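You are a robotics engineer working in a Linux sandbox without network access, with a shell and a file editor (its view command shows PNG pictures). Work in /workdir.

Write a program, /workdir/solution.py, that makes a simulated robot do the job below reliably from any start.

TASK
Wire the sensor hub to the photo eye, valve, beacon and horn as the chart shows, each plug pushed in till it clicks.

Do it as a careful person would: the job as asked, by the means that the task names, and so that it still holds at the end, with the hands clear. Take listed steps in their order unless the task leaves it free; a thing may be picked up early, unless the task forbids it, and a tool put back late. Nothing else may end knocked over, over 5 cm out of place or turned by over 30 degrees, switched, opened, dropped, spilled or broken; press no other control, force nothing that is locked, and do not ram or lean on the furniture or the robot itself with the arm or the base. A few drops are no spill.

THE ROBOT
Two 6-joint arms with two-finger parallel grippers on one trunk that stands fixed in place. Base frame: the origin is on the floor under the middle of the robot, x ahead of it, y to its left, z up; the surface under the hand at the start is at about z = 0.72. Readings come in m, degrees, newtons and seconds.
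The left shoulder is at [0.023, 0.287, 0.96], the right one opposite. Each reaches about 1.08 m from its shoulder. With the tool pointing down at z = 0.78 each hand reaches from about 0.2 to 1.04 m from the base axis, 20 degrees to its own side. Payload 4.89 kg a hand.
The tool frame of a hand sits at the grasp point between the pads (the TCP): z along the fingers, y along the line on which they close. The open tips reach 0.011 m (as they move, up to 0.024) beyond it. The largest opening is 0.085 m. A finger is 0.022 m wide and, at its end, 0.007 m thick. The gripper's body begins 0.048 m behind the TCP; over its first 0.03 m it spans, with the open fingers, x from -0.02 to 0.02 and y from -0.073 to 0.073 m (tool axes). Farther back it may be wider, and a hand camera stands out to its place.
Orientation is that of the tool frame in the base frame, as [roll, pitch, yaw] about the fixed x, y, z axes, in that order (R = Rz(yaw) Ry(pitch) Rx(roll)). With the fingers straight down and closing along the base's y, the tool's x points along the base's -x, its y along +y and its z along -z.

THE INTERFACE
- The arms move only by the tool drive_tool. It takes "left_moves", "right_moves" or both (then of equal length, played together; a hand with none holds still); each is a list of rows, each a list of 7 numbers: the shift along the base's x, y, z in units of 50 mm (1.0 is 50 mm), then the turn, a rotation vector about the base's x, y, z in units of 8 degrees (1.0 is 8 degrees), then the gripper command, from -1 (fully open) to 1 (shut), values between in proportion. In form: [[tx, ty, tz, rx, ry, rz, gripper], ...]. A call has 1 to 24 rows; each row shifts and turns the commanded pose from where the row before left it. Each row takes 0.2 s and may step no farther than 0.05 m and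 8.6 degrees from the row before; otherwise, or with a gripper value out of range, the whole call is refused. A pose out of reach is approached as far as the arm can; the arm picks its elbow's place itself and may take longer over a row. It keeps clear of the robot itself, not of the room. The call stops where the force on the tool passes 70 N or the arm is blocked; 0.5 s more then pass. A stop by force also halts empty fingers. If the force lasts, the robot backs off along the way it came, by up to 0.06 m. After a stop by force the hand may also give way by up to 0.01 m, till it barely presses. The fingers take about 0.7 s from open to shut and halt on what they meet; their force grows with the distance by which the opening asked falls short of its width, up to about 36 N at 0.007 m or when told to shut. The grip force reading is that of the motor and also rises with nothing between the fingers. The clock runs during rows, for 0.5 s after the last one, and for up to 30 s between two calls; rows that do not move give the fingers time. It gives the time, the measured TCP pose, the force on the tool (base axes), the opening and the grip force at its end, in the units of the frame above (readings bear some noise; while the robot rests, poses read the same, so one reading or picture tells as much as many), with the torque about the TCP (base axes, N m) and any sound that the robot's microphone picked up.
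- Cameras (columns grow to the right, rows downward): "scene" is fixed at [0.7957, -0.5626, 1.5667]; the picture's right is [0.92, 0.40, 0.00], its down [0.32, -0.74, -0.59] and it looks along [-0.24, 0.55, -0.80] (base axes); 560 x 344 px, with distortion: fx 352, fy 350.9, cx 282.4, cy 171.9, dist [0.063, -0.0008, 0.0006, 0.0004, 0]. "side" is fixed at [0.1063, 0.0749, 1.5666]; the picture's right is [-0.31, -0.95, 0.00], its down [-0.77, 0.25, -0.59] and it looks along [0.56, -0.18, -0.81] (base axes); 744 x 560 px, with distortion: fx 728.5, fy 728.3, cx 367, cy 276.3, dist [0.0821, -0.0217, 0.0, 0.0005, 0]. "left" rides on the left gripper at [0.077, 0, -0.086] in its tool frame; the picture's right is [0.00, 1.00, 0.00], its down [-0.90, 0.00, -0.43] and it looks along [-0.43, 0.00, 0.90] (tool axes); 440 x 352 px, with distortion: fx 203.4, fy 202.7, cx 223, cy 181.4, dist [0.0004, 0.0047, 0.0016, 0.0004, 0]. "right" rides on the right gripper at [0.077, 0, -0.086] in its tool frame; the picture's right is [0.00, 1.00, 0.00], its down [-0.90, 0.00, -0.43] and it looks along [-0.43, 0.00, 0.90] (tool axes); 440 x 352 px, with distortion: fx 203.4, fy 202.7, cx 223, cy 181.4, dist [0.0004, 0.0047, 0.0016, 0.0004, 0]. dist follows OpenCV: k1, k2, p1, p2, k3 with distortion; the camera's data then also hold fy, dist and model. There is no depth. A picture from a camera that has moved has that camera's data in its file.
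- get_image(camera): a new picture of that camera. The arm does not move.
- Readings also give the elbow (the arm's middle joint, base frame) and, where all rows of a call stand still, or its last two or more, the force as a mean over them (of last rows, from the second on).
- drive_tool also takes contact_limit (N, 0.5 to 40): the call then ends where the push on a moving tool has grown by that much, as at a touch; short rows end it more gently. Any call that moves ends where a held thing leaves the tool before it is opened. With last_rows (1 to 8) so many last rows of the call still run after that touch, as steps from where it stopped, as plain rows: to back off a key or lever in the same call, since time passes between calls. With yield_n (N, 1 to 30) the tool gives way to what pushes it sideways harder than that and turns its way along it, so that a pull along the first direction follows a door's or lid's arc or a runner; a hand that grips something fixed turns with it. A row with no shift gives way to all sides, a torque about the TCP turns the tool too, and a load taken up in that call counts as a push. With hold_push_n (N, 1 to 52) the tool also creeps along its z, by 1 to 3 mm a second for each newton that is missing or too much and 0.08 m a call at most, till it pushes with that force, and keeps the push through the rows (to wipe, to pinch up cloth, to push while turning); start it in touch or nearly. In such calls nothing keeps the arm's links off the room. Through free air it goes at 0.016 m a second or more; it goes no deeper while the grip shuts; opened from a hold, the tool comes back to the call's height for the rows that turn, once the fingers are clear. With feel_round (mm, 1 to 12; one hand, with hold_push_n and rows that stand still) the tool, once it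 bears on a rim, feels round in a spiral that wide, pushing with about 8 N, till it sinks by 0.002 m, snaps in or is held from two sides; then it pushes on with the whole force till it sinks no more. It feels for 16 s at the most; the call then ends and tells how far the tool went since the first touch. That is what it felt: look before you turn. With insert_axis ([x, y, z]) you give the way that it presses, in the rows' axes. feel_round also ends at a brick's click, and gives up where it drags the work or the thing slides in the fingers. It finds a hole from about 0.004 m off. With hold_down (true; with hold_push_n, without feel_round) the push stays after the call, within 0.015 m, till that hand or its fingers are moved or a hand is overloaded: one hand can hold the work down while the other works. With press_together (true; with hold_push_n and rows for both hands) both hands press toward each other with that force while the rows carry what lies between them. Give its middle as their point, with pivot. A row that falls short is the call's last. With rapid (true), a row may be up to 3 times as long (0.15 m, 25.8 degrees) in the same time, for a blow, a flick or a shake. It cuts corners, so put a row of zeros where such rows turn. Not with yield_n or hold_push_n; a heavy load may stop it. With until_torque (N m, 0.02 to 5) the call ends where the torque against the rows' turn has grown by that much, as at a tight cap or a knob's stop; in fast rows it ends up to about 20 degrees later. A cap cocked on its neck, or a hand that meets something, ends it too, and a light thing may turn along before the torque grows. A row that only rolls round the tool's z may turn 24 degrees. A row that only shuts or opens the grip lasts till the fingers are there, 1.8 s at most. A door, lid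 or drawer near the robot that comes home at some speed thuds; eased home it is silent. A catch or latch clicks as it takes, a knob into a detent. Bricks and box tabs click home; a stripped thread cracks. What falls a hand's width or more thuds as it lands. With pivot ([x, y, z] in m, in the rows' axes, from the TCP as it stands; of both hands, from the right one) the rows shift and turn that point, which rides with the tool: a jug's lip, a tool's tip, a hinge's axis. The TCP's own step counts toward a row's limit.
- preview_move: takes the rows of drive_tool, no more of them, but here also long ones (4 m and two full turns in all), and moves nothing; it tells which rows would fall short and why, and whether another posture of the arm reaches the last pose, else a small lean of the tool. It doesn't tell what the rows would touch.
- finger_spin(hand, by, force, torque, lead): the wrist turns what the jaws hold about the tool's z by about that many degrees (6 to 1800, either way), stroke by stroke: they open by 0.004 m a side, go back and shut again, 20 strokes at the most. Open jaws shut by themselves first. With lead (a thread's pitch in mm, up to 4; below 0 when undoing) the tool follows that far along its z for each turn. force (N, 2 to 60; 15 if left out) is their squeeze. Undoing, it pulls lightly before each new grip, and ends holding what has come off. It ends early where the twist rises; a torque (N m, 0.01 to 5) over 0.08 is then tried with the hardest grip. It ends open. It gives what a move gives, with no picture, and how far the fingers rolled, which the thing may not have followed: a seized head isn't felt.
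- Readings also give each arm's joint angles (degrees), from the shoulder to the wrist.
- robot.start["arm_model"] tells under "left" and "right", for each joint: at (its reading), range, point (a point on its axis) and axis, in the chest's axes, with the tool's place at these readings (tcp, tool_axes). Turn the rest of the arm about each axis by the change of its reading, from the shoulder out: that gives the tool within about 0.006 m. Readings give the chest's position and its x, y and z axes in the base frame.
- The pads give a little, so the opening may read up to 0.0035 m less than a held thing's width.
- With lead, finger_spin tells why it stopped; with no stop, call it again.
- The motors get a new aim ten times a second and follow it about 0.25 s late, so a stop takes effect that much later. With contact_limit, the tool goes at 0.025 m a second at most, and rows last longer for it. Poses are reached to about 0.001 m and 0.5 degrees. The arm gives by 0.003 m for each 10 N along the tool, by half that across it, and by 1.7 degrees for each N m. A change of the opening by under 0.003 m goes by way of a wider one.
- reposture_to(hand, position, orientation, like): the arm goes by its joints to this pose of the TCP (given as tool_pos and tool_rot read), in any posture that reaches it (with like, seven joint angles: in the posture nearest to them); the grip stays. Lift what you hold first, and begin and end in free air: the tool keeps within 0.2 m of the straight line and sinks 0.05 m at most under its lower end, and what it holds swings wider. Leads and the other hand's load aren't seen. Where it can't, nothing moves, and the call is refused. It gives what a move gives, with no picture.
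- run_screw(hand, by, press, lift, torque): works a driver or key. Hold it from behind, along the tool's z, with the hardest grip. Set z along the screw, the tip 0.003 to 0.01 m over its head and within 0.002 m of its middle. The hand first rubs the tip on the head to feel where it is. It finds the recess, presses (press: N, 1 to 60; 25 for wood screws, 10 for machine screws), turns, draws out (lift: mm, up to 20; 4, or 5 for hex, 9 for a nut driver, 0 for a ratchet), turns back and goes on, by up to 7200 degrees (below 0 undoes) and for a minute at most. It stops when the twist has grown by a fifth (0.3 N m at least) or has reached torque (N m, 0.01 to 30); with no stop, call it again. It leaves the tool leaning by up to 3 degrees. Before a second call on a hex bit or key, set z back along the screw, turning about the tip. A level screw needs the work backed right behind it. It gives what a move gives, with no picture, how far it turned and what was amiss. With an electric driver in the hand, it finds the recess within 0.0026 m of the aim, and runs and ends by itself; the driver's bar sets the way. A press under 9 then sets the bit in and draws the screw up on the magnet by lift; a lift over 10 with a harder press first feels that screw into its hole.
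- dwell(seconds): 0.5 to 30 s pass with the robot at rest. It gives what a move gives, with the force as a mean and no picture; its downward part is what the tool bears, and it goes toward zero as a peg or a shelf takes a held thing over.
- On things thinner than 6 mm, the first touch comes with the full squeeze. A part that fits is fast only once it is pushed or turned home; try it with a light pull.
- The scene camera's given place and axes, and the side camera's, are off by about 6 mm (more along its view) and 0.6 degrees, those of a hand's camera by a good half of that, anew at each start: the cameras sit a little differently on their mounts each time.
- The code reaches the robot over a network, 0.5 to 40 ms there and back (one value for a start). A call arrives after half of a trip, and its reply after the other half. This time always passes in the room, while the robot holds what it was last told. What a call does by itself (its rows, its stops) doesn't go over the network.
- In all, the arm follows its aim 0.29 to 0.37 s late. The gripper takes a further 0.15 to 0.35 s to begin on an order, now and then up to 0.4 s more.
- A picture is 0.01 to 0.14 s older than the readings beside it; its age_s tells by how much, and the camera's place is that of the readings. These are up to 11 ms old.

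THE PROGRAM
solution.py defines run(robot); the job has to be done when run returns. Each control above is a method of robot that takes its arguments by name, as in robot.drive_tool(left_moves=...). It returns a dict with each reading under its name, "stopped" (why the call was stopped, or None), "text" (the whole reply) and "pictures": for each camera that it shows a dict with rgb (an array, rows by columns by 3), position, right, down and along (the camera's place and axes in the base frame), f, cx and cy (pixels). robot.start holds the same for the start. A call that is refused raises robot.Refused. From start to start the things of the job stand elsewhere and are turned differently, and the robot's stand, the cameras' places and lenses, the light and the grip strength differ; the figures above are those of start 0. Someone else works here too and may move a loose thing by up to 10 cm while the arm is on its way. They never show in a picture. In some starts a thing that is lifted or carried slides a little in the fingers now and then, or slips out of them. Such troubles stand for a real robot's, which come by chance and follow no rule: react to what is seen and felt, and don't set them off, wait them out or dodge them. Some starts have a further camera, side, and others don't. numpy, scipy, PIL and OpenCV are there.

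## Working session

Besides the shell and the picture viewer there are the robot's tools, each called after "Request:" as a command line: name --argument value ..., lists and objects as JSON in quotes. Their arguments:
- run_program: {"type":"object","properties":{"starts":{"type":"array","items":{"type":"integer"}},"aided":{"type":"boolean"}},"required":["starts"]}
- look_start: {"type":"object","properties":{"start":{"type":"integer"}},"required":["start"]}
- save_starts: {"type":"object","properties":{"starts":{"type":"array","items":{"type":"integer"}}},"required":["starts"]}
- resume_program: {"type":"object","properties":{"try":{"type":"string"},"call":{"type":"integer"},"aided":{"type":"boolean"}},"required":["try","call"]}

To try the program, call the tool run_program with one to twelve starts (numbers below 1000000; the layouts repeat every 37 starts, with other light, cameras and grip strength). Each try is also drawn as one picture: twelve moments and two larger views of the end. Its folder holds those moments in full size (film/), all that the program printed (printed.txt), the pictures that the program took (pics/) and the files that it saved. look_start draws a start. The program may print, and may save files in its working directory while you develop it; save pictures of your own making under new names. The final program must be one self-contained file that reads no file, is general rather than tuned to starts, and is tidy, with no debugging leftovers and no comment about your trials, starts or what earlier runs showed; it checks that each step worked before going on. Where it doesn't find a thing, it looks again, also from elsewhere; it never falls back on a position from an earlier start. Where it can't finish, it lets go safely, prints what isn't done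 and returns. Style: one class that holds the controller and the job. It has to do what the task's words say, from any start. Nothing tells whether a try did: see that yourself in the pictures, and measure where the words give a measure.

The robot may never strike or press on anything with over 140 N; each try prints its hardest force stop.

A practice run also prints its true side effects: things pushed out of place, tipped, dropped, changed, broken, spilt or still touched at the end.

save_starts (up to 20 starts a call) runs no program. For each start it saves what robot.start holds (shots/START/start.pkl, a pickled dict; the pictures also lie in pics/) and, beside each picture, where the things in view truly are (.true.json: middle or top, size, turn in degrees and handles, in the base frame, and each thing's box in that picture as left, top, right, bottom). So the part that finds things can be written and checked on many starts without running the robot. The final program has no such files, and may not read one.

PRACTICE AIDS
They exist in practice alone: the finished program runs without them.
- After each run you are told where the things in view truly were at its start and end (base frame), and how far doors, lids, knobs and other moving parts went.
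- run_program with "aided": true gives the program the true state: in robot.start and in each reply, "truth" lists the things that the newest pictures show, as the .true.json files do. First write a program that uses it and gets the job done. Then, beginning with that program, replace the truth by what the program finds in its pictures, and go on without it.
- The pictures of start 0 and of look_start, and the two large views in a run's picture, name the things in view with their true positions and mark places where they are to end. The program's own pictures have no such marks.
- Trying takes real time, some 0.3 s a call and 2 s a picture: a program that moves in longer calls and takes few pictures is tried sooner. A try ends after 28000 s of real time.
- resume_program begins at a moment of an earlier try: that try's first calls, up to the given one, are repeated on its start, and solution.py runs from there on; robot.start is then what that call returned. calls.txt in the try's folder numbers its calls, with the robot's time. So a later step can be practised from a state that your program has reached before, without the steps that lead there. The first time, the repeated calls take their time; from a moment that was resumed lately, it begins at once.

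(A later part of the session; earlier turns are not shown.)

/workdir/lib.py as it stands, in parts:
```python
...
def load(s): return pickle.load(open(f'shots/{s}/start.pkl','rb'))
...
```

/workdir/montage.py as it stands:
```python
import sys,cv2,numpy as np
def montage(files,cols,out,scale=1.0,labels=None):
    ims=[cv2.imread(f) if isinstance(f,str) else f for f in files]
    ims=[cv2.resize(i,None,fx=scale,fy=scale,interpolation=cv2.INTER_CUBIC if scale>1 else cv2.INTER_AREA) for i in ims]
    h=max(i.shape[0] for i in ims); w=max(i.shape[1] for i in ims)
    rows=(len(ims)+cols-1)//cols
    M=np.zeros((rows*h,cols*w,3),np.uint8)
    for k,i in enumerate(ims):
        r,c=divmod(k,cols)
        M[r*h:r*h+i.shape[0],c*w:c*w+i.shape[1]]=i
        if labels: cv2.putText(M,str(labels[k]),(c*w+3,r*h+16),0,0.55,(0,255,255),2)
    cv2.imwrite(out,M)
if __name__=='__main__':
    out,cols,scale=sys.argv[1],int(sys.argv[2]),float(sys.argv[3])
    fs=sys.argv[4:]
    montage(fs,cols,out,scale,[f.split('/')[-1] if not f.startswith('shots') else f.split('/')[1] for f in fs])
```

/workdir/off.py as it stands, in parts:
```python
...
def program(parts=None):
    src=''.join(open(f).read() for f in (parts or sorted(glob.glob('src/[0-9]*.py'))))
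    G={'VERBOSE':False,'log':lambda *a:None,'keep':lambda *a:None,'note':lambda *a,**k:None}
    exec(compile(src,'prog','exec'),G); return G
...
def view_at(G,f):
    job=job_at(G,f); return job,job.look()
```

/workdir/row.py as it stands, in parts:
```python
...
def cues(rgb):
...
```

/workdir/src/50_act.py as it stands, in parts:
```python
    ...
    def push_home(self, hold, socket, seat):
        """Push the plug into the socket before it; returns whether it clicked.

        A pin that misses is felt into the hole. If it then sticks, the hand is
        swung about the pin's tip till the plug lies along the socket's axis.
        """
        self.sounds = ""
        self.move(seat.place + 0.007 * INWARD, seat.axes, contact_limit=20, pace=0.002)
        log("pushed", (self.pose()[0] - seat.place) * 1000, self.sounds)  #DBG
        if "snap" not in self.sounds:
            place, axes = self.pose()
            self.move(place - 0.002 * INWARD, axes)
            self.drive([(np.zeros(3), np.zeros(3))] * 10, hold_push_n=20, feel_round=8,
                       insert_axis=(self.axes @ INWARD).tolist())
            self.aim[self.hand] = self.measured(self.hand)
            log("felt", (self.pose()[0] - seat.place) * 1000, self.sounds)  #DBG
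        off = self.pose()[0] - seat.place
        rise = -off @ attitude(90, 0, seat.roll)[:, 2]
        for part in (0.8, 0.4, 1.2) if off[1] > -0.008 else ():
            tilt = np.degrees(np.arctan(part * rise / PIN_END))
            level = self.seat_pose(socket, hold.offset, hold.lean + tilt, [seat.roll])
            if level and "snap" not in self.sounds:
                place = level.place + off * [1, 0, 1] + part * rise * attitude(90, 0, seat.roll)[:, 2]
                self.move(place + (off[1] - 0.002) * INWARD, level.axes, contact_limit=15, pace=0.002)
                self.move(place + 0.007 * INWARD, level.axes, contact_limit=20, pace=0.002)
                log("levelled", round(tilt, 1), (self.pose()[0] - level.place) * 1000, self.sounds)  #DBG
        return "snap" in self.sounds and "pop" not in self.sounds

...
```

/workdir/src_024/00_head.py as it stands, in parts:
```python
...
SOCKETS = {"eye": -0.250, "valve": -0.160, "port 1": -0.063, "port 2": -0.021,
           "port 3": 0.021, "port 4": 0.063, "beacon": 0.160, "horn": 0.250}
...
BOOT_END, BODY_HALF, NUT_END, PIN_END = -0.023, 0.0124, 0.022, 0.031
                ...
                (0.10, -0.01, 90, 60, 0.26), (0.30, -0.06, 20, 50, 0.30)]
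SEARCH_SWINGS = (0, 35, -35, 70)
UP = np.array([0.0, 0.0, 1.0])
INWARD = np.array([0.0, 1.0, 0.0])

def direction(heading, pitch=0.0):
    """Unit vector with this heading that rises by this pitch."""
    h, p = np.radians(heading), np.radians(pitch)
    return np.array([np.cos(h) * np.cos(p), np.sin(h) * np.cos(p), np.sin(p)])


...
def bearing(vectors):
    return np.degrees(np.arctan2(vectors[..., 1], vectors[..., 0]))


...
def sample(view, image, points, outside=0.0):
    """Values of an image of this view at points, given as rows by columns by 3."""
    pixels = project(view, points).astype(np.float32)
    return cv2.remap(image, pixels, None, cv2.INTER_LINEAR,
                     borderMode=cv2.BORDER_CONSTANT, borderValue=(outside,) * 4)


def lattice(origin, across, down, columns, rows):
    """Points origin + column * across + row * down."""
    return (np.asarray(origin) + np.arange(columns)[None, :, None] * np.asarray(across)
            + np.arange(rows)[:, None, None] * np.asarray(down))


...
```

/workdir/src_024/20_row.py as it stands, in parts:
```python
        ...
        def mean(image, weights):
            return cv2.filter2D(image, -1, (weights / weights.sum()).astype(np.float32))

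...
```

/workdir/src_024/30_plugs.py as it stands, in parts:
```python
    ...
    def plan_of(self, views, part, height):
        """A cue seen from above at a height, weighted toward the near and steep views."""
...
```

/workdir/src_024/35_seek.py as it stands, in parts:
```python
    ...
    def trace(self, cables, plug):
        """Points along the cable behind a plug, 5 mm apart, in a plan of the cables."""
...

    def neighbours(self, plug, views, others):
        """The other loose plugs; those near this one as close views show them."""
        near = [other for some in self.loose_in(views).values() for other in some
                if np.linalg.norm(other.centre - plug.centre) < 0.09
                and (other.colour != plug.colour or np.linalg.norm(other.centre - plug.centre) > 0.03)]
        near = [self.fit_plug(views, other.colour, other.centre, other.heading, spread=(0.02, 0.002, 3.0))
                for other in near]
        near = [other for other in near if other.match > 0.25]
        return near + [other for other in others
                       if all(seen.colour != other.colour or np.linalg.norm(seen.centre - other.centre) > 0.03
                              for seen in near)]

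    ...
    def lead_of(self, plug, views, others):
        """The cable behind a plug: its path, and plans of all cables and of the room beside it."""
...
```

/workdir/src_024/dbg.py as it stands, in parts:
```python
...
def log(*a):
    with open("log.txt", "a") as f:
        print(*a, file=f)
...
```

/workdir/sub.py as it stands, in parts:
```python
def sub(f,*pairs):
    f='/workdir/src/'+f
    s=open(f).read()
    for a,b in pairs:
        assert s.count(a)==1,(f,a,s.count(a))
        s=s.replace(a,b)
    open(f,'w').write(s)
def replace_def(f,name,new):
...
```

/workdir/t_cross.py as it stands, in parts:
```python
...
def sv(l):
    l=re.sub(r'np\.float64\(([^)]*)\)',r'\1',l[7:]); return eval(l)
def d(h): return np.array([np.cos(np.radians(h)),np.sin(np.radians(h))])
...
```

View /tmp/m.png

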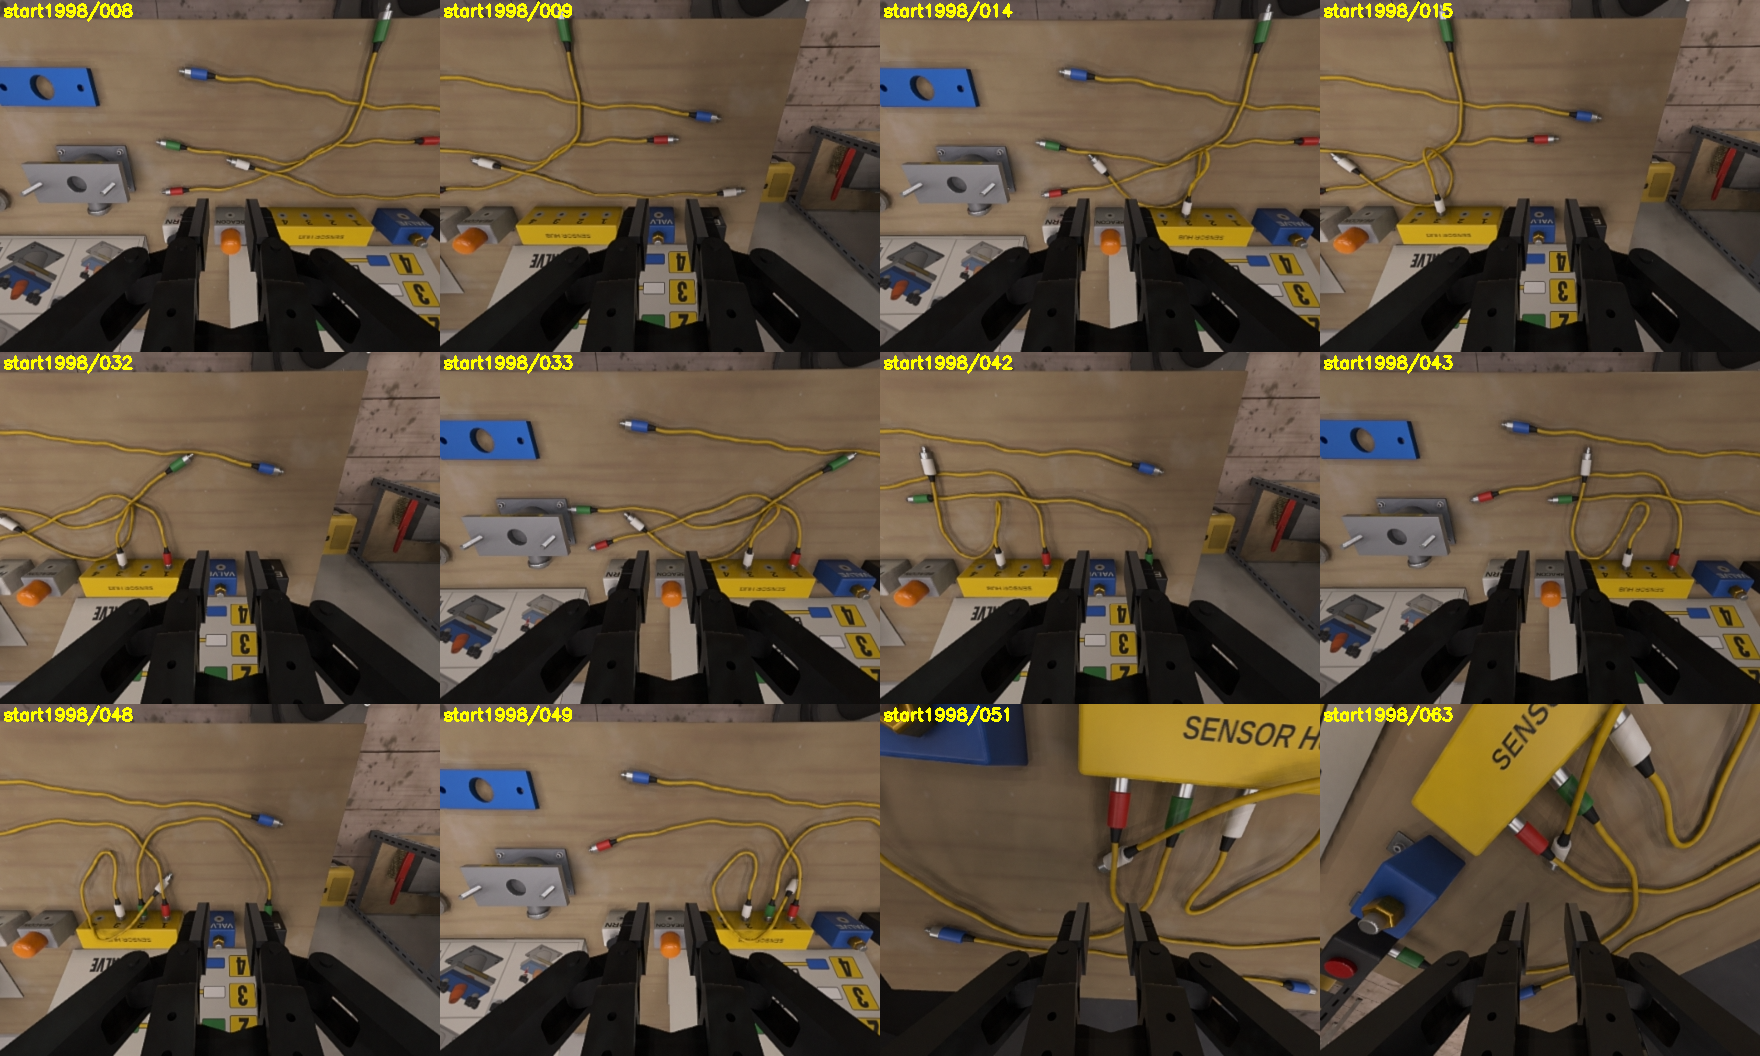

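```bash
cd /workdir && cat off.py; cat sub.py; cat build.sh; sed -n 1,60p src/20_row.py; grep -n "setbacks" src/*.py; du -sh runs; df -h . | tail -1; nproc
```

```text
"""offline access to the program's class"""
import pickle, numpy as np, cv2, glob, re, builtins
from types import SimpleNamespace
def program(parts=None):
    src=''.join(open(f).read() for f in (parts or sorted(glob.glob('src/[0-9]*.py'))))
    G={'VERBOSE':False,'log':lambda *a:None,'keep':lambda *a:None,'note':lambda *a,**k:None}
    exec(compile(src,'prog','exec'),G); return G
def job_at(G,f):
    d=pickle.load(open(f,'rb')); st=d['state']
    s=int(re.search(r'start(\d+)',f).group(1))%37
    start=pickle.load(open(f'shots/{s}/start.pkl','rb'))
    rob=SimpleNamespace(start=start,get_image=lambda camera:{'text':'','pictures':{camera:d['picture']}})
    job=G['Wiring'](rob); job.origin=st['origin']; job.axes=st['axes']; job.mount=st['mount']; job.sockets=st['sockets']; job.readings.update(st['readings'])
    job.chart={'red':('port 1','beacon'),'green':('port 2','eye'),'white':('port 3','horn'),'blue':('port 4','valve')}
    if 'wired' in st: job.wired=set(st['wired'])
    return job
def view_at(G,f):
    job=job_at(G,f); return job,job.look()
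def sub(f,*pairs):
    f='/workdir/src/'+f
    s=open(f).read()
    for a,b in pairs:
        assert s.count(a)==1,(f,a,s.count(a))
        s=s.replace(a,b)
    open(f,'w').write(s)
def replace_def(f,name,new):
    import re
    f='/workdir/src/'+f
    s=open(f).read()
    m=re.search(r'^( *)def %s\('%name,s,re.M); ind=m.group(1)
    n=re.search(r'^%s(def |# ---|@|class )'%ind,s[m.end():],re.M)
    end=m.end()+n.start() if n else len(s)
    open(f,'w').write(s[:m.start()]+new.strip('\n')+'\n\n'+('\n' if not ind else '')+s[end:])
#!/bin/bash
cd /workdir
cat src/00_head.py src/dbg.py $(ls src/[1-9]*.py) > solution.py && python -m py_compile solution.py && python -m pyflakes solution.py 2>/dev/null; wc -l solution.py
    # ----------------------------------------------------------------- looking

    def view_of(self, picture, mount=None):
        """A picture with its camera's place in the bench frame."""
        view = SimpleNamespace(
            picture=picture, rgb=picture["rgb"],
            lens=np.array([[picture["f"], 0, picture["cx"]],
                           [0, picture.get("fy", picture["f"]), picture["cy"]], [0, 0, 1.0]]),
            dist=np.array(picture.get("dist", np.zeros(5)), float))
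        self.place_view(view, np.zeros(6) if mount is None else mount)
        return view

    def place_view(self, view, mount):
        picture = view.picture
        axes = np.array([picture["right"], picture["down"], picture["along"]], float)
        view.position = (picture["position"] + mount[:3] @ axes - self.origin) @ self.axes
        view.axes = Rotation.from_rotvec(mount[3:]).as_matrix() @ axes @ self.axes

    def look(self):
        """A new view from the working hand; view.clear marks what the hand does not hide."""
        reply = self.robot.get_image(camera=self.hand)
        self.listen(reply)
        log("LOOKHEARD", reply["text"]) if "heard" in reply["text"] else 0  #DBG
        view = self.view_of(reply["pictures"][self.hand], self.mount)
        place, axes = self.pose()
        parts = [place + corners(box) @ axes.T for box in hand_boxes(self.width())[:-3]]
        view.clear = 1 - cv2.dilate(silhouette(view, parts), np.ones((5, 5), np.uint8))
        keep(self, view)  #DBG
        self.add_cues(view)
        return view

    def look_at(self, spot, heading, slope, distance):
        """A view of a spot from this far, looking along the heading and down by the slope."""
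        lean = 90 - slope - 17
        camera = spot - distance * direction(heading, -slope)
        self.travel(camera - attitude(heading, lean) @ CAMERA_IN_TOOL, heading, lean, rest=2)
        return self.look()

    # ---------------------------------------------------------- finding the row

    def row_in(self, picture):
        """Best match (score, origin, heading) of the devices' coloured tops in a picture."""
        view = self.view_of(picture)
        rgb = view.rgb.astype(np.float32) + 4
        cast = np.median(rgb.reshape(-1, 3), axis=0) / np.float32([1.1, 1.0, 0.9])
        red, green, blue = np.log(rgb / cast).transpose(2, 0, 1)
        cues = np.dstack([
            ramp(green - blue, 0.55, 0.9) * ramp(red - green, 0.55, 0.4) * ramp(red - green, -0.1, 0),
            ramp(blue - red, 0.15, 0.5),
            ramp(red - green, 0.4, 0.6) * ramp(green - blue, 0.4, 0.8)]).astype(np.float32)
        cell = 0.005
        points = lattice([0.1, -1.0, TABLE_Z + BOX_HEIGHT], [cell, 0, 0], [0, cell, 0], 240, 400)
        plan = cv2.blur(sample(view, cues, (points - self.origin) @ self.axes), (3, 3))
        rows, columns = np.nonzero(cv2.blur(plan[..., 0], (5, 5)) > 0.6)
        pattern = [  # weight, cue, places from the middle of the hub's top
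            (2.0, 0, [(x, y) for x in np.linspace(-0.075, 0.075, 7) for y in (-0.014, 0, 0.014)]),
            (-0.5, 0, [(x, y) for x in (-0.1, 0.1) for y in (-0.012, 0.012)]
             + [(x, 0.034) for x in (-0.06, -0.02, 0.02, 0.06)]),
            (1.0, 1, [(SOCKETS["valve"] + x, y) for x in (-0.018, 0.018) for y in (-0.013, 0.013)]),
            (1.0, 2, [(SOCKETS["beacon"] + x, y) for x in (-0.006, 0.006) for y in (-0.006, 0.006)])]
src/10_motion.py:21:        self.setbacks = {name: 0 for name in SOCKETS}
src/40_plan.py:229:                cost = (0.6 * self.setbacks[socket] + (0.0 if free else 0.5)
src/40_plan.py:241:            if abs(x - SOCKETS[tasks[0].socket]) < 0.05 and y > -0.07 and self.setbacks[task.socket] < 4:
src/50_act.py:165:            self.setbacks = {name: 0.3 * count for name, count in self.setbacks.items()}
src/60_job.py:76:        self.setbacks[task.socket] += setback
src/dbg.py:17:    print("setbacks", {k: v for k, v in job.setbacks.items() if v}, "clock", job.readings["clock"], "views", _K[0])
9.9G	runs
/dev/vda        252G   12G   70G  15% /
2
```

```bash
cd /workdir && cat > /tmp/e.py <<'E'
from sub import sub
sub('00_head.py',('SEARCH_SWINGS = (0, 35, -35, 70)\n','SEARCH_SWINGS = (0, 35, -35, 70)\nMOST_STEPS = 60\n'))
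sub('10_motion.py',('''        self.setbacks = {name: 0 for name in SOCKETS}
''','''        self.setbacks = dict.fromkeys(SOCKETS, 0.0)  # recent failures with each socket's plug
'''))
E
PYTHONPATH=. python /tmp/e.py && cat > t_cross2.py <<'E'
"""collect crossings: for every TASK, traced paths of the plug and of the other loose plugs"""
import re,glob,pickle,sys,numpy as np
from types import SimpleNamespace as NS
from off import *
G=program()
def sv(l): return eval(re.sub(r'np\.float64\(([^)]*)\)',r'\1',l[7:]))
def mk(col,c,h): return NS(colour=col,centre=np.array([c[0]/1000,c[1]/1000,0.007]),heading=h,axis=G['direction'](h),pitch=0)
out=[]
logs=sorted(glob.glob('runs/01[3-9]*/log.txt')+glob.glob('runs/02[1-5]*/log.txt'))
for f in logs[int(sys.argv[1])::2]:
    L=open(f).read().splitlines(); steps=[]; view=0; last=None; cur=None
    for l in L:
        if l.startswith('VIEW'):
            view=int(l.split()[1])
            if cur is not None and cur['s2'] is None: cur['close'].append(view)
        if l.startswith('survey'):
            if cur is not None and cur['s2'] is None: cur['s2']=sv(l)
            else: last=sv(l); lastv=view
        if l.startswith('TASK'): cur=dict(s=last,t=l,v=view,close=[],s2=None,ok=False,insp=None,take=False); steps.append(cur)
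        if l.startswith(('inspect','  flat')): cur['insp']=l
        if l.startswith('take'): cur['take']=True
        if l.startswith(('pushed','felt','levelled')) and 'snap' in l and cur: cur['ok']=True
    for a,b in zip(steps,steps[1:]):
        if not a['insp'] or a['s2'] is None: continue
        col=a['t'].split()[1]; m=re.search(r'\[(.*)\] (\S+)',a['insp']); c=[float(x) for x in m.group(1).split()]
        me=mk(col,c,float(m.group(2)))
        others=[mk(*o[:3]) for o in a['s'] if o[0]!=col and np.hypot(o[1][0]-c[0],o[1][1]-c[1])<200]
        if not others: continue
        fs=[f.replace('log.txt','view%03d.pkl'%v) for v in [a['v']-1,a['v']]+a['close']]
        try: jv=[view_at(G,x) for x in fs]
        except Exception as e: print(f,e); continue
        job=jv[-1][0]; views=[v for _,v in jv]
        cables=job.plan_of(views,'cable',0.003); path=job.trace(cables,me)
        for o in others:
            op=job.trace(cables,o)
            line=np.vstack([(o.centre+np.outer(np.arange(0.027,-0.0225,-0.005),o.axis))*[1,1,0],op])
            D=np.linalg.norm(path[:24,None]-line[None],axis=2); i,j=np.unravel_index(D.argmin(),D.shape)
            if D.min()<0.005:
                nb=[p for p in b['s'] if p[0]==o.colour]
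                mv=min([np.linalg.norm(np.array(p[1])-o.centre[:2]*1000) for p in nb],default=-1)
                out.append(dict(f=f,v=a['v'],close=fs[2:],far=fs[:2],me=me,o=o,path=path,line=line,i=i,j=j,mv=mv,ok=a['ok'],take=a['take']))
    print(f,len(out),flush=True)
pickle.dump(out,open(f'/tmp/cross{sys.argv[1]}.pkl','wb'))
E
export OMP_NUM_THREADS=1; (timeout 560 python t_cross2.py 0 > /tmp/c0.log 2>&1 &) ; timeout 560 python t_cross2.py 1 > /tmp/c1.log 2>&1; sleep 10; tail -2 /tmp/c0.log /tmp/c1.log
```

```text
tail: option used in invalid context -- 2
```

```bash
cd /workdir && tail -n 2 /tmp/c0.log; tail -n 2 /tmp/c1.log; ls -la /tmp/cross*.pkl; pgrep -f t_cross2
```

```text
                                           ~~~^^^^^^^^
TypeError: 'NoneType' object does not support item assignment
                                           ~~~^^^^^^^^
TypeError: 'NoneType' object does not support item assignmentls: cannot access '/tmp/cross*.pkl': No such file or directory
```

```bash
cd /workdir && cat /tmp/c1.log | tail -n 8; sed -i "s/        if l.startswith(('inspect','  flat')): /        if cur and l.startswith(('inspect','  flat')): /; s/        if l.startswith('take'): /        if cur and l.startswith('take'): /" t_cross2.py; grep -l . runs/01[3-9]*/log.txt | head -n 3; head -c 600 runs/015*/log.txt | head -n 12
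```

```text
runs/022_start1489/log.txt 114
runs/022_start1491/log.txt 115
runs/022_start1495/log.txt 116
Traceback (most recent call last):
  File "/workdir/t_cross2.py", line 20, in <module>
    if l.startswith(('inspect','  flat')): cur['insp']=l
                                           ~~~^^^^^^^^
TypeError: 'NoneType' object does not support item assignment
runs/013_start0/log.txt
runs/013_start12/log.txt
runs/013_start19/log.txt
drive 365.7 [-171.  -141.   201.5] [ 0.4  0.1 -0.8] 0.022  
drive 367.2 [-170.3 -151.4  258.2] [-0.1 -0.2 -0.6] 0.022  
VIEW 1
drive 369.9 [ 169.8 -151.6  255.8] [ 0.6 -0.4 -0.9] 0.022  
VIEW 2
survey [('red', [-175.0, -138.0], 186, 0.87), ('green', [258.0, -124.0], 345, 0.9), ('blue', [-231.0, -174.0], 173, 0.88), ('blue', [207.0, -234.0], 351, 0.88)]
TASK green eye  [ 257.8 -124.4    7. ]
drive 374.1 [ 247.9 -139.3   98.2] [-0.1  0.5  0.1] 0.022  
VIEW 3
drive 377.9 [ 273.9 -126.6   97.8] [0.6 0.1 0.1] 0.022  
VIEW 4
inspect green [ 257.7 -124.     6.9] 345.4 0.4 0.85
```

```bash
cd /workdir && export OMP_NUM_THREADS=1; (timeout 560 python t_cross2.py 0 > /tmp/c0.log 2>&1 &) ; timeout 560 python t_cross2.py 1 > /tmp/c1.log 2>&1; while pgrep -f "t_cross2.py 0" >/dev/null; do sleep 2; done; tail -n 1 /tmp/c0.log; tail -n 1 /tmp/c1.log
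python - <<'E'
import pickle,numpy as np
R=pickle.load(open('/tmp/cross0.pkl','rb'))+pickle.load(open('/tmp/cross1.pkl','rb'))
S=[r for r in R if r['ok']]
print(len(R),len(S))
for r in sorted(S,key=lambda r:-r['mv'])[:45]: print(r['f'][5:-8],r['v'],r['me'].colour,r['o'].colour,'s',r['i']*5,'t',r['j']*5-50,'mv',round(r['mv']))
E
```

```text
runs/025_start2061/log.txt 150
runs/025_start2043/log.txt 142
292 162
025_start1998 43 green white s 0 t 30 mv 209
019_start797 60 red white s 95 t 5 mv 187
018_start821 92 green blue s 45 t 70 mv 158
024_start1506 155 white red s 105 t 120 mv 138
024_start1506 33 white red s 25 t 10 mv 134
019_start801 51 white blue s 55 t -5 mv 87
024_start1509 9 white red s 115 t 55 mv 81
014_start47 60 green blue s 50 t 70 mv 74
017_start778 109 green blue s 5 t 60 mv 63
025_start2007 31 white red s 0 t 155 mv 60
018_start793 74 green red s 90 t -45 mv 60
013_start29 8 white red s 115 t 55 mv 56
021_start1504 47 red white s 65 t 60 mv 54
022_start1496 51 red white s 115 t 40 mv 53
022_start1496 51 red blue s 105 t 35 mv 51
013_start8 22 white red s 5 t 65 mv 47
025_start2024 17 red white s 105 t 10 mv 44
021_start1511 13 blue white s 115 t 85 mv 44
016_start745 75 green blue s 85 t 165 mv 42
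018_start792 18 blue red s 115 t 90 mv 41
014_start201 36 red blue s 115 t 30 mv 40
021_start1504 27 blue red s 115 t 10 mv 39
014_start396 16 red white s 110 t 30 mv 39
025_start2024 61 blue green s 115 t 15 mv 39
013_start8 28 white green s 105 t -35 mv 37
025_start2023 42 red blue s 115 t 30 mv 36
024_start1506 17 red white s 95 t 10 mv 36
014_start317 38 white red s 95 t 170 mv 36
025_start2006 35 white green s 115 t 25 mv 35
021_start1480 28 red white s 70 t 65 mv 35
019_start802 24 white red s 10 t 115 mv 34
021_start1510 39 white red s 80 t 75 mv 32
025_start2061 49 green blue s 45 t 145 mv 32
014_start317 38 white green s 50 t -5 mv 30
019_start801 36 white blue s 95 t 15 mv 29
021_start1504 27 blue white s 115 t 10 mv 28
014_start396 56 green blue s 65 t 160 mv 28
018_start793 62 white red s 95 t 70 mv 27
022_start1496 61 blue white s 70 t 30 mv 26
013_start24 12 white blue s 65 t -40 mv 25
024_start1503 29 white red s 115 t 160 mv 24
024_start1505 44 white red s 100 t 160 mv 23
022_start1491 35 white blue s 115 t 5 mv 22
017_start784 26 blue white s 115 t 95 mv 22
022_start1493 19 green white s 115 t 110 mv 20
```

```bash
cd /workdir && cat > t_cross3.py <<'E'
import pickle,numpy as np,cv2,sys
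from off import *
from montage import montage
G=program()
R=pickle.load(open('/tmp/cross0.pkl','rb'))+pickle.load(open('/tmp/cross1.pkl','rb'))
S=[r for r in R if r['i']*5<=70 and r['j']*5-50<=110 and r['take']]
S.sort(key=lambda r:-r['mv']*r['ok'])
print(len(S))
ims=[];names=[]
for k,r in enumerate(S[:40]):
    vs=[view_at(G,f)[1] for f in r['close']]
    c=r['path'][r['i']]+[0,0,0.005]
    v=max(vs,key=lambda v:v.position[2]/np.linalg.norm(v.position-c))
    a=r['me'].axis*[1,1,0]; b=np.cross(a,[0,0,1.])
    pts=G['lattice'](c-0.03*b+0.03*a,0.00028*b,-0.00028*a,214,214)
    ims.append(np.ascontiguousarray(G['sample'](v,v.rgb,pts)[...,::-1])); names.append(f"{k} s{r['i']*5} t{r['j']*5-50} mv{round(r['mv'])}{'' if r['ok'] else 'x'}")
montage(ims,8,'/tmp/m.png',1.0,names)
E
python t_cross3.py
```

```text
52
```

View /tmp/m.png

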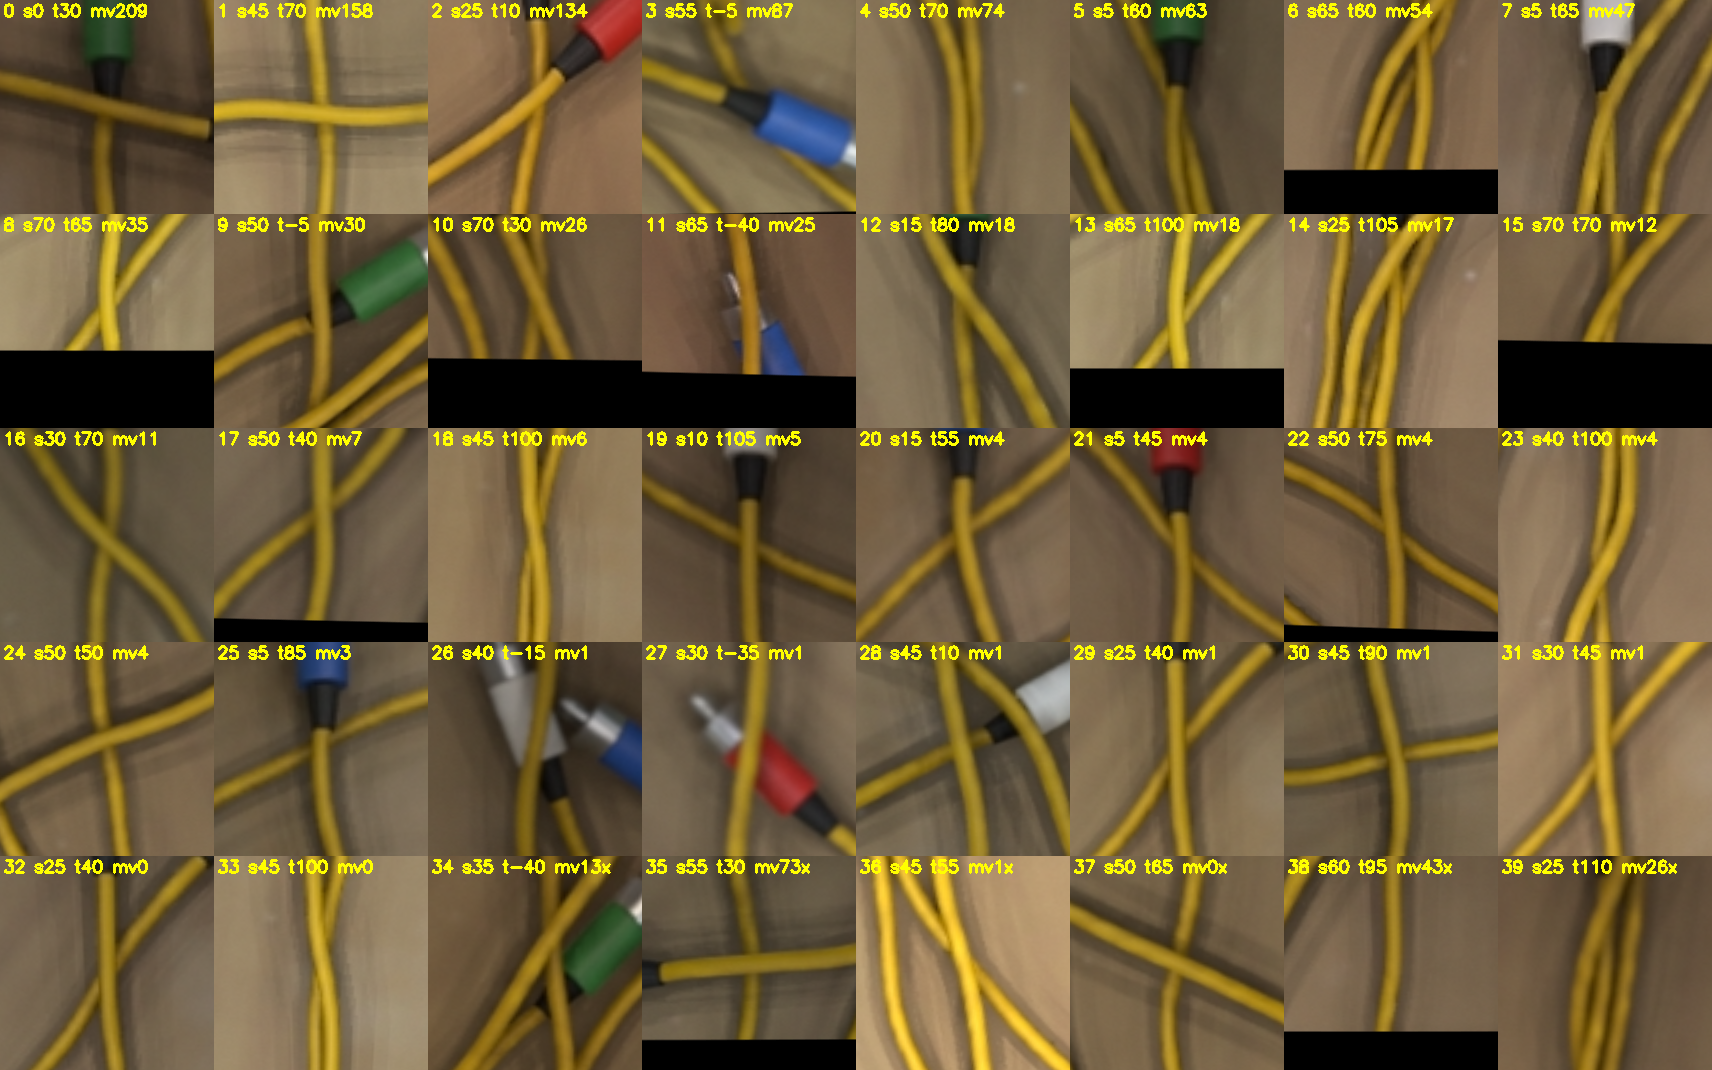

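```bash
cd /workdir && cat > t_cross4.py <<'E'
import pickle,numpy as np,cv2,sys
from off import *
from scipy import ndimage
G=program(); sample=G['sample']; UP=G['UP']
R=pickle.load(open('/tmp/cross0.pkl','rb'))+pickle.load(open('/tmp/cross1.pkl','rb'))
S=[r for r in R if r['i']*5<=70 and r['j']*5-50<=110 and r['take']]
S.sort(key=lambda r:-r['mv']*r['ok'])
under={0,1,2,3,7,10,12,14,15,16,23,24,34,35,37}; over={5,8,9,11,13,17,19,20,21,22,25,26,27,28,29,30,31,32,33,36}
def prof(v,path,i,w=0.0015,h=0.005):
    steps=np.arange(max(i-2.4,0.5),i+2.5,0.1)
    pts=np.array([np.interp(steps,np.arange(len(path)),c) for c in path.T]).T
    t=np.gradient(pts,axis=0); t/=np.linalg.norm(t,axis=1,keepdims=True)
    n=np.cross(UP,t)
    P=pts[:,None]+n[:,None]*np.linspace(-w,w,7)[:,None]+h*UP
    y=v.rgb[...,1].astype(np.float32)*(v.cues['cable']>0.5)
    return sample(v,y,P,outside=np.nan).max(axis=1)
def dip(b):
    if np.isnan(b).any(): b=b[~np.isnan(b)]
    if len(b)<10: return 0
    left=np.maximum.accumulate(b); right=np.maximum.accumulate(b[::-1])[::-1]
    top=np.minimum(left,right)
    return float(((top-b)/np.maximum(top,1)).max())
for k,r in enumerate(S[:40]):
    vs=[view_at(G,f)[1] for f in r['close']]
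    c=r['path'][r['i']]+[0,0,0.005]
    vs.sort(key=lambda v:-v.position[2]/np.linalg.norm(v.position-c))
    print(k,'U' if k in under else 'o' if k in over else '?',' | '.join('%.2f %.2f'%(dip(prof(v,r['path'],r['i'])),dip(prof(v,r['line'],r['j']))) for v in vs[:2]),'   ',' '.join('%.2f'%dip(prof(v,r['path'],r['i'],0.0025)) for v in vs[:2]))
E
python t_cross4.py | sort -k2,2 -s
```

```text
4 ? 0.01 0.07 | 0.04 0.08     0.07 0.02
6 ? 0.01 0.12 | 0.05 0.05     0.30 0.06
18 ? 0.06 0.04 | 0.03 0.10     0.07 0.07
38 ? 0.03 0.03 | 0.09 0.11     0.03 0.10
39 ? 0.23 0.03 | 0.15 0.13     0.20 0.12
0 U 0.03 0.06 | 0.35 0.01     0.08 0.30
1 U 0.20 0.02 | 0.24 0.02     0.21 0.23
2 U 0.21 0.20 | 0.37 0.14     0.19 0.33
3 U 0.00 0.00 | 0.28 0.00     0.01 1.00
7 U 0.00 0.08 | 0.17 0.54     0.01 0.36
10 U 0.19 0.19 | 0.28 0.26     0.14 0.20
12 U 0.28 0.27 | 0.36 0.28     0.26 0.36
14 U 0.01 0.05 | 0.02 0.12     0.15 0.06
15 U 0.02 0.06 | 0.27 0.18     0.07 0.17
16 U 0.18 0.02 | 0.30 0.01     0.18 0.28
23 U 0.13 0.13 | 0.25 0.09     0.10 0.27
24 U 0.38 0.05 | 0.46 0.01     0.38 0.47
34 U 0.09 0.01 | 0.49 0.29     0.08 0.63
35 U 0.22 0.03 | 0.24 0.10     0.20 0.24
37 U 0.38 0.05 | 0.21 0.03     0.40 0.21
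5 o 0.02 0.04 | 0.15 0.45     0.03 0.13
8 o 0.02 0.01 | 0.12 0.08     0.01 0.08
9 o 0.02 0.37 | 1.00 0.00     0.02 0.57
11 o 0.05 0.04 | 0.00 0.00     0.06 0.00
13 o 0.02 0.12 | 0.21 0.31     0.03 0.13
17 o 0.05 0.01 | 0.02 0.20     0.05 0.04
19 o 0.02 0.21 | 0.03 0.48     0.02 0.02
20 o 0.01 0.30 | 0.05 0.43     0.01 0.06
21 o 0.02 0.11 | 0.20 0.43     0.02 0.18
22 o 0.04 0.23 | 0.08 0.54     0.02 0.09
25 o 0.01 0.38 | 0.03 0.44     0.01 0.02
26 o 0.07 0.00 | 0.00 0.00     0.06 0.00
27 o 0.05 1.00 | 0.00 0.00     0.05 0.00
28 o 0.05 0.16 | 1.00 0.69     0.04 1.00
29 o 0.02 0.22 | 0.05 0.39     0.02 0.05
30 o 0.05 0.43 | 0.05 0.49     0.04 0.05
31 o 0.01 0.19 | 0.05 0.41     0.01 0.05
32 o 0.02 0.25 | 0.26 0.47     0.02 0.18
33 o 0.05 0.06 | 0.14 0.34     0.04 0.11
36 o 0.05 0.05 | 0.03 0.40     0.06 0.00
```

```bash
cd /workdir && cat > /tmp/e.py <<'E'
from sub import sub
sub('35_seek.py',('''    def neighbours(self, plug, views, others):''','''    def shading(self, views, line, index):
        """How much a cable is shaded about a point of its line, as it is under another."""
        along = direction(bearing(line[min(index + 2, len(line) - 1)] - line[max(index - 2, 0)]))
        across = np.cross(UP, along)
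        strip = lattice(line[index] - 0.015 * along - 0.002 * across, 0.0005 * across, 0.0005 * along, 9, 61)
        total = 0
        for view in views:
            yellow = np.float32(view.rgb[..., 1] * (view.cues["cable"] > 0.5))
            light = max((sample(view, yellow, strip + height * UP).max(axis=1)
                         for height in (0.003, 0.007, 0.011, 0.016)), key=np.sum)
            beside = np.minimum(np.maximum.accumulate(light), np.maximum.accumulate(light[::-1])[::-1])
            total += ((beside - light) / np.maximum(beside, 1)).max()
        return total / len(views)

    def pinning(self, lead, views, others):
        """The plug whose loose end lies across a lead and would be carried off on it, or None."""
        for other in others:
            spine = other.centre * [1, 1, 0] + np.outer(np.arange(NUT_END, BOOT_END, -0.005), other.axis)
            line = np.vstack([spine, self.trace(lead.cables, other)])
            gaps = np.linalg.norm(lead.path[:14, None] - line[:30], axis=2)
            lower, upper = np.unravel_index(gaps.argmin(), gaps.shape)
            if gaps.min() < 0.005 and self.shading(views, lead.path, lower) > self.shading(views, line, upper) + 0.07:
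                return other
        return None

    def neighbours(self, plug, views, others):'''))
E
PYTHONPATH=. python /tmp/e.py; cat > t_cross5.py <<'E'
import pickle,numpy as np,cv2,sys
from off import *
G=program()
R=pickle.load(open('/tmp/cross0.pkl','rb'))+pickle.load(open('/tmp/cross1.pkl','rb'))
S=[r for r in R if r['i']*5<=70 and r['j']*5-50<=110 and r['take']]
S.sort(key=lambda r:-r['mv']*r['ok'])
under={0,1,2,3,7,10,12,14,15,16,23,24,34,35,37}; over={5,8,9,11,13,17,19,20,21,22,25,26,27,28,29,30,31,32,33,36}
for k,r in enumerate(S[:40]):
    jv=[view_at(G,f) for f in r['close']]; job=jv[0][0]; vs=[v for _,v in jv]
    a=[job.shading([v],r['path'],r['i']) for v in vs]; b=[job.shading([v],r['line'],r['j']) for v in vs]
    print(k,'U' if k in under else 'o' if k in over else '?','%.2f'%(np.mean(a)-np.mean(b)),np.round(a,2),np.round(b,2))
E
python t_cross5.py | sort -k2,2 -s
```

```text
4 ? -0.01 [0.06 0.05] [0.06 0.06]
6 ? -0.03 [0.06 0.27] [0.05 0.34]
18 ? 0.01 [0.1  0.05] [0.07 0.05]
38 ? 0.00 [0.1  0.03] [0.09 0.03]
39 ? 0.01 [0.04 0.22] [0.13 0.1 ]
0 U 0.24 [0.23 0.35] [0.01 0.09]
1 U 0.26 [0.3  0.25] [0.01 0.03]
2 U -0.07 [0.21 0.21] [0.39 0.16]
3 U 0.99 [1. 1.] [0.02 0.01]
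7 U 0.24 [0.41 0.2 ] [0.05 0.09]
10 U 0.00 [0.06 0.17] [0.06 0.16]
12 U 0.26 [0.64 0.27] [0.14 0.26]
14 U 0.16 [0.19 0.26] [0.05 0.08]
15 U -0.02 [0.08 0.06] [0.08 0.09]
16 U 0.21 [0.28 0.19] [0.02 0.03]
23 U 0.00 [0.06 0.13] [0.07 0.13]
24 U 0.40 [0.48 0.39] [0.02 0.05]
34 U -0.08 [0.04 0.09] [0.29 0.01]
35 U 0.23 [0.24 0.27] [0.01 0.05]
37 U 0.30 [0.28 0.42] [0.04 0.05]
5 o 0.37 [1.   0.12] [0.23 0.16]
8 o 0.00 [0.1  0.02] [0.1  0.02]
9 o -0.17 [0.08 0.02] [0.06 0.38]
11 o -0.77 [0.07 0.09] [1.   0.69]
13 o -0.15 [0.11 0.03] [0.28 0.16]
17 o 0.01 [0.04 0.05] [0.03 0.05]
19 o -0.31 [0.02 0.02] [0.41 0.24]
20 o -0.32 [0.11 0.01] [0.42 0.35]
21 o -0.16 [0.05 0.03] [0.31 0.09]
22 o -0.25 [0.1  0.06] [0.44 0.21]
25 o -0.41 [0.02 0.02] [0.49 0.38]
26 o -0.39 [0.06 0.07] [0.91 0.  ]
27 o 0.05 [0.06 0.06] [0.02 0.  ]
28 o -0.18 [0.8  0.04] [0.21 1.  ]
29 o -0.22 [0.08 0.02] [0.3  0.24]
30 o -0.36 [0.07 0.04] [0.41 0.43]
31 o -0.20 [0.07 0.04] [0.29 0.22]
32 o -0.17 [0.14 0.03] [0.37 0.14]
33 o 0.01 [0.1  0.05] [0.08 0.05]
36 o 0.00 [0.   0.07] [0.01 0.06]
```

```bash
cd /workdir && cat > /tmp/e.py <<'E'
from sub import sub, replace_def
replace_def('35_seek.py','shading','''
    def passes_under(self, view, path, index):
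        """Whether a cable is shaded about a point of its path, as it is under another."""
        along = direction(bearing(path[index + 2] - path[max(index - 2, 0)]))
        across = np.cross(UP, along)
        strip = lattice(path[index] - 0.015 * along - 0.002 * across, 0.0005 * across, 0.0005 * along, 9, 61)
        yellow = np.float32(view.rgb[..., 1] * (view.cues["cable"] > 0.5))
        light = max((sample(view, yellow, strip + height * UP).max(axis=1)
                     for height in (0.003, 0.007, 0.011, 0.016)), key=np.sum)
        beside = np.minimum(np.maximum.accumulate(light), np.maximum.accumulate(light[::-1])[::-1])
        return (light < 0.85 * beside).any()
''')
replace_def('35_seek.py','pinning','''
    def lies_on(self, plug, lead, views):
        """Whether a plug's end of its cable lies on a lead, so near that it would be carried off on it."""
        spine = plug.centre * [1, 1, 0] + np.outer(np.arange(NUT_END, BOOT_END, -0.005), plug.axis)
        line = np.vstack([spine, self.trace(lead.cables, plug)[:22]])
        meetings = np.flatnonzero(np.linalg.norm(lead.path[:15, None] - line, axis=2).min(axis=1) < 0.004)
        steepest = min(views, key=lambda view: view.axes[2] @ UP)
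        return len(meetings) > 0 and self.passes_under(steepest, lead.path, meetings[0])
''')
E
PYTHONPATH=. python /tmp/e.py; cat > t_cross5.py <<'E'
import pickle,numpy as np,cv2,sys
from off import *
from montage import montage
G=program()
R=pickle.load(open('/tmp/cross0.pkl','rb'))+pickle.load(open('/tmp/cross1.pkl','rb'))
S=[r for r in R if r['i']*5<=70 and r['j']*5-50<=110 and r['take']]
S.sort(key=lambda r:-r['mv']*r['ok'])
under={0,1,2,3,7,10,12,14,15,16,23,24,34,35,37}; over={5,8,9,11,13,17,19,20,21,22,25,26,27,28,29,30,31,32,33,36}
rest=[r for r in R if not any(r is s for s in S[:40])]
ims=[];names=[]
for k,r in enumerate(S[:40]+rest):
    jv=[view_at(G,f) for f in r['close']]; job=jv[0][0]; vs=[v for _,v in jv]; far=[view_at(G,f)[1] for f in r['far']]
    lead=job.lead_of(r['me'],far+vs,[])
    res=job.lies_on(r['o'],lead,vs)
    if k<40: print(k,'U' if k in under else 'o' if k in over else '?',int(res),end='; ')
    if res and k not in under:
        c=r['me'].centre-0.055*r['me'].axis; v=min(vs,key=lambda v:v.axes[2][2])
        a=r['me'].axis*[1,1,0]; b=np.cross(a,[0,0,1.])
        pts=G['lattice'](c-0.07*b+0.07*a,0.00065*b,-0.00065*a,214,214)
        ims.append(np.ascontiguousarray(G['sample'](v,v.rgb,pts)[...,::-1])); names.append(f"{k} {r['o'].colour} mv{round(r['mv'])}{'' if r['take'] else 'd'}")
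print(len(ims))
montage(ims[:40],8,'/tmp/m.png',1.0,names[:40])
E
python t_cross5.py
```

```text
0 U 1; 1 U 1; 2 U 1; 3 U 0; 4 ? 0; 5 o 1; 6 ? 0; 7 U 1; 8 o 1; 9 o 0; 10 U 0; 11 o 0; 12 U 0; 13 o 0; 14 U 1; 15 U 1; 16 U 1; 17 o 0; 18 ? 0; 19 o 0; 20 o 0; 21 o 0; 22 o 0; 23 U 0; 24 U 1; 25 o 0; 26 o 0; 27 o 0; 28 o 0; 29 o 0; 30 o 0; 31 o 0; 32 o 0; 33 o 0; 34 U 0; 35 U 1; 36 o 0; 37 U 1; 38 ? 1; 39 ? 1; 29
```

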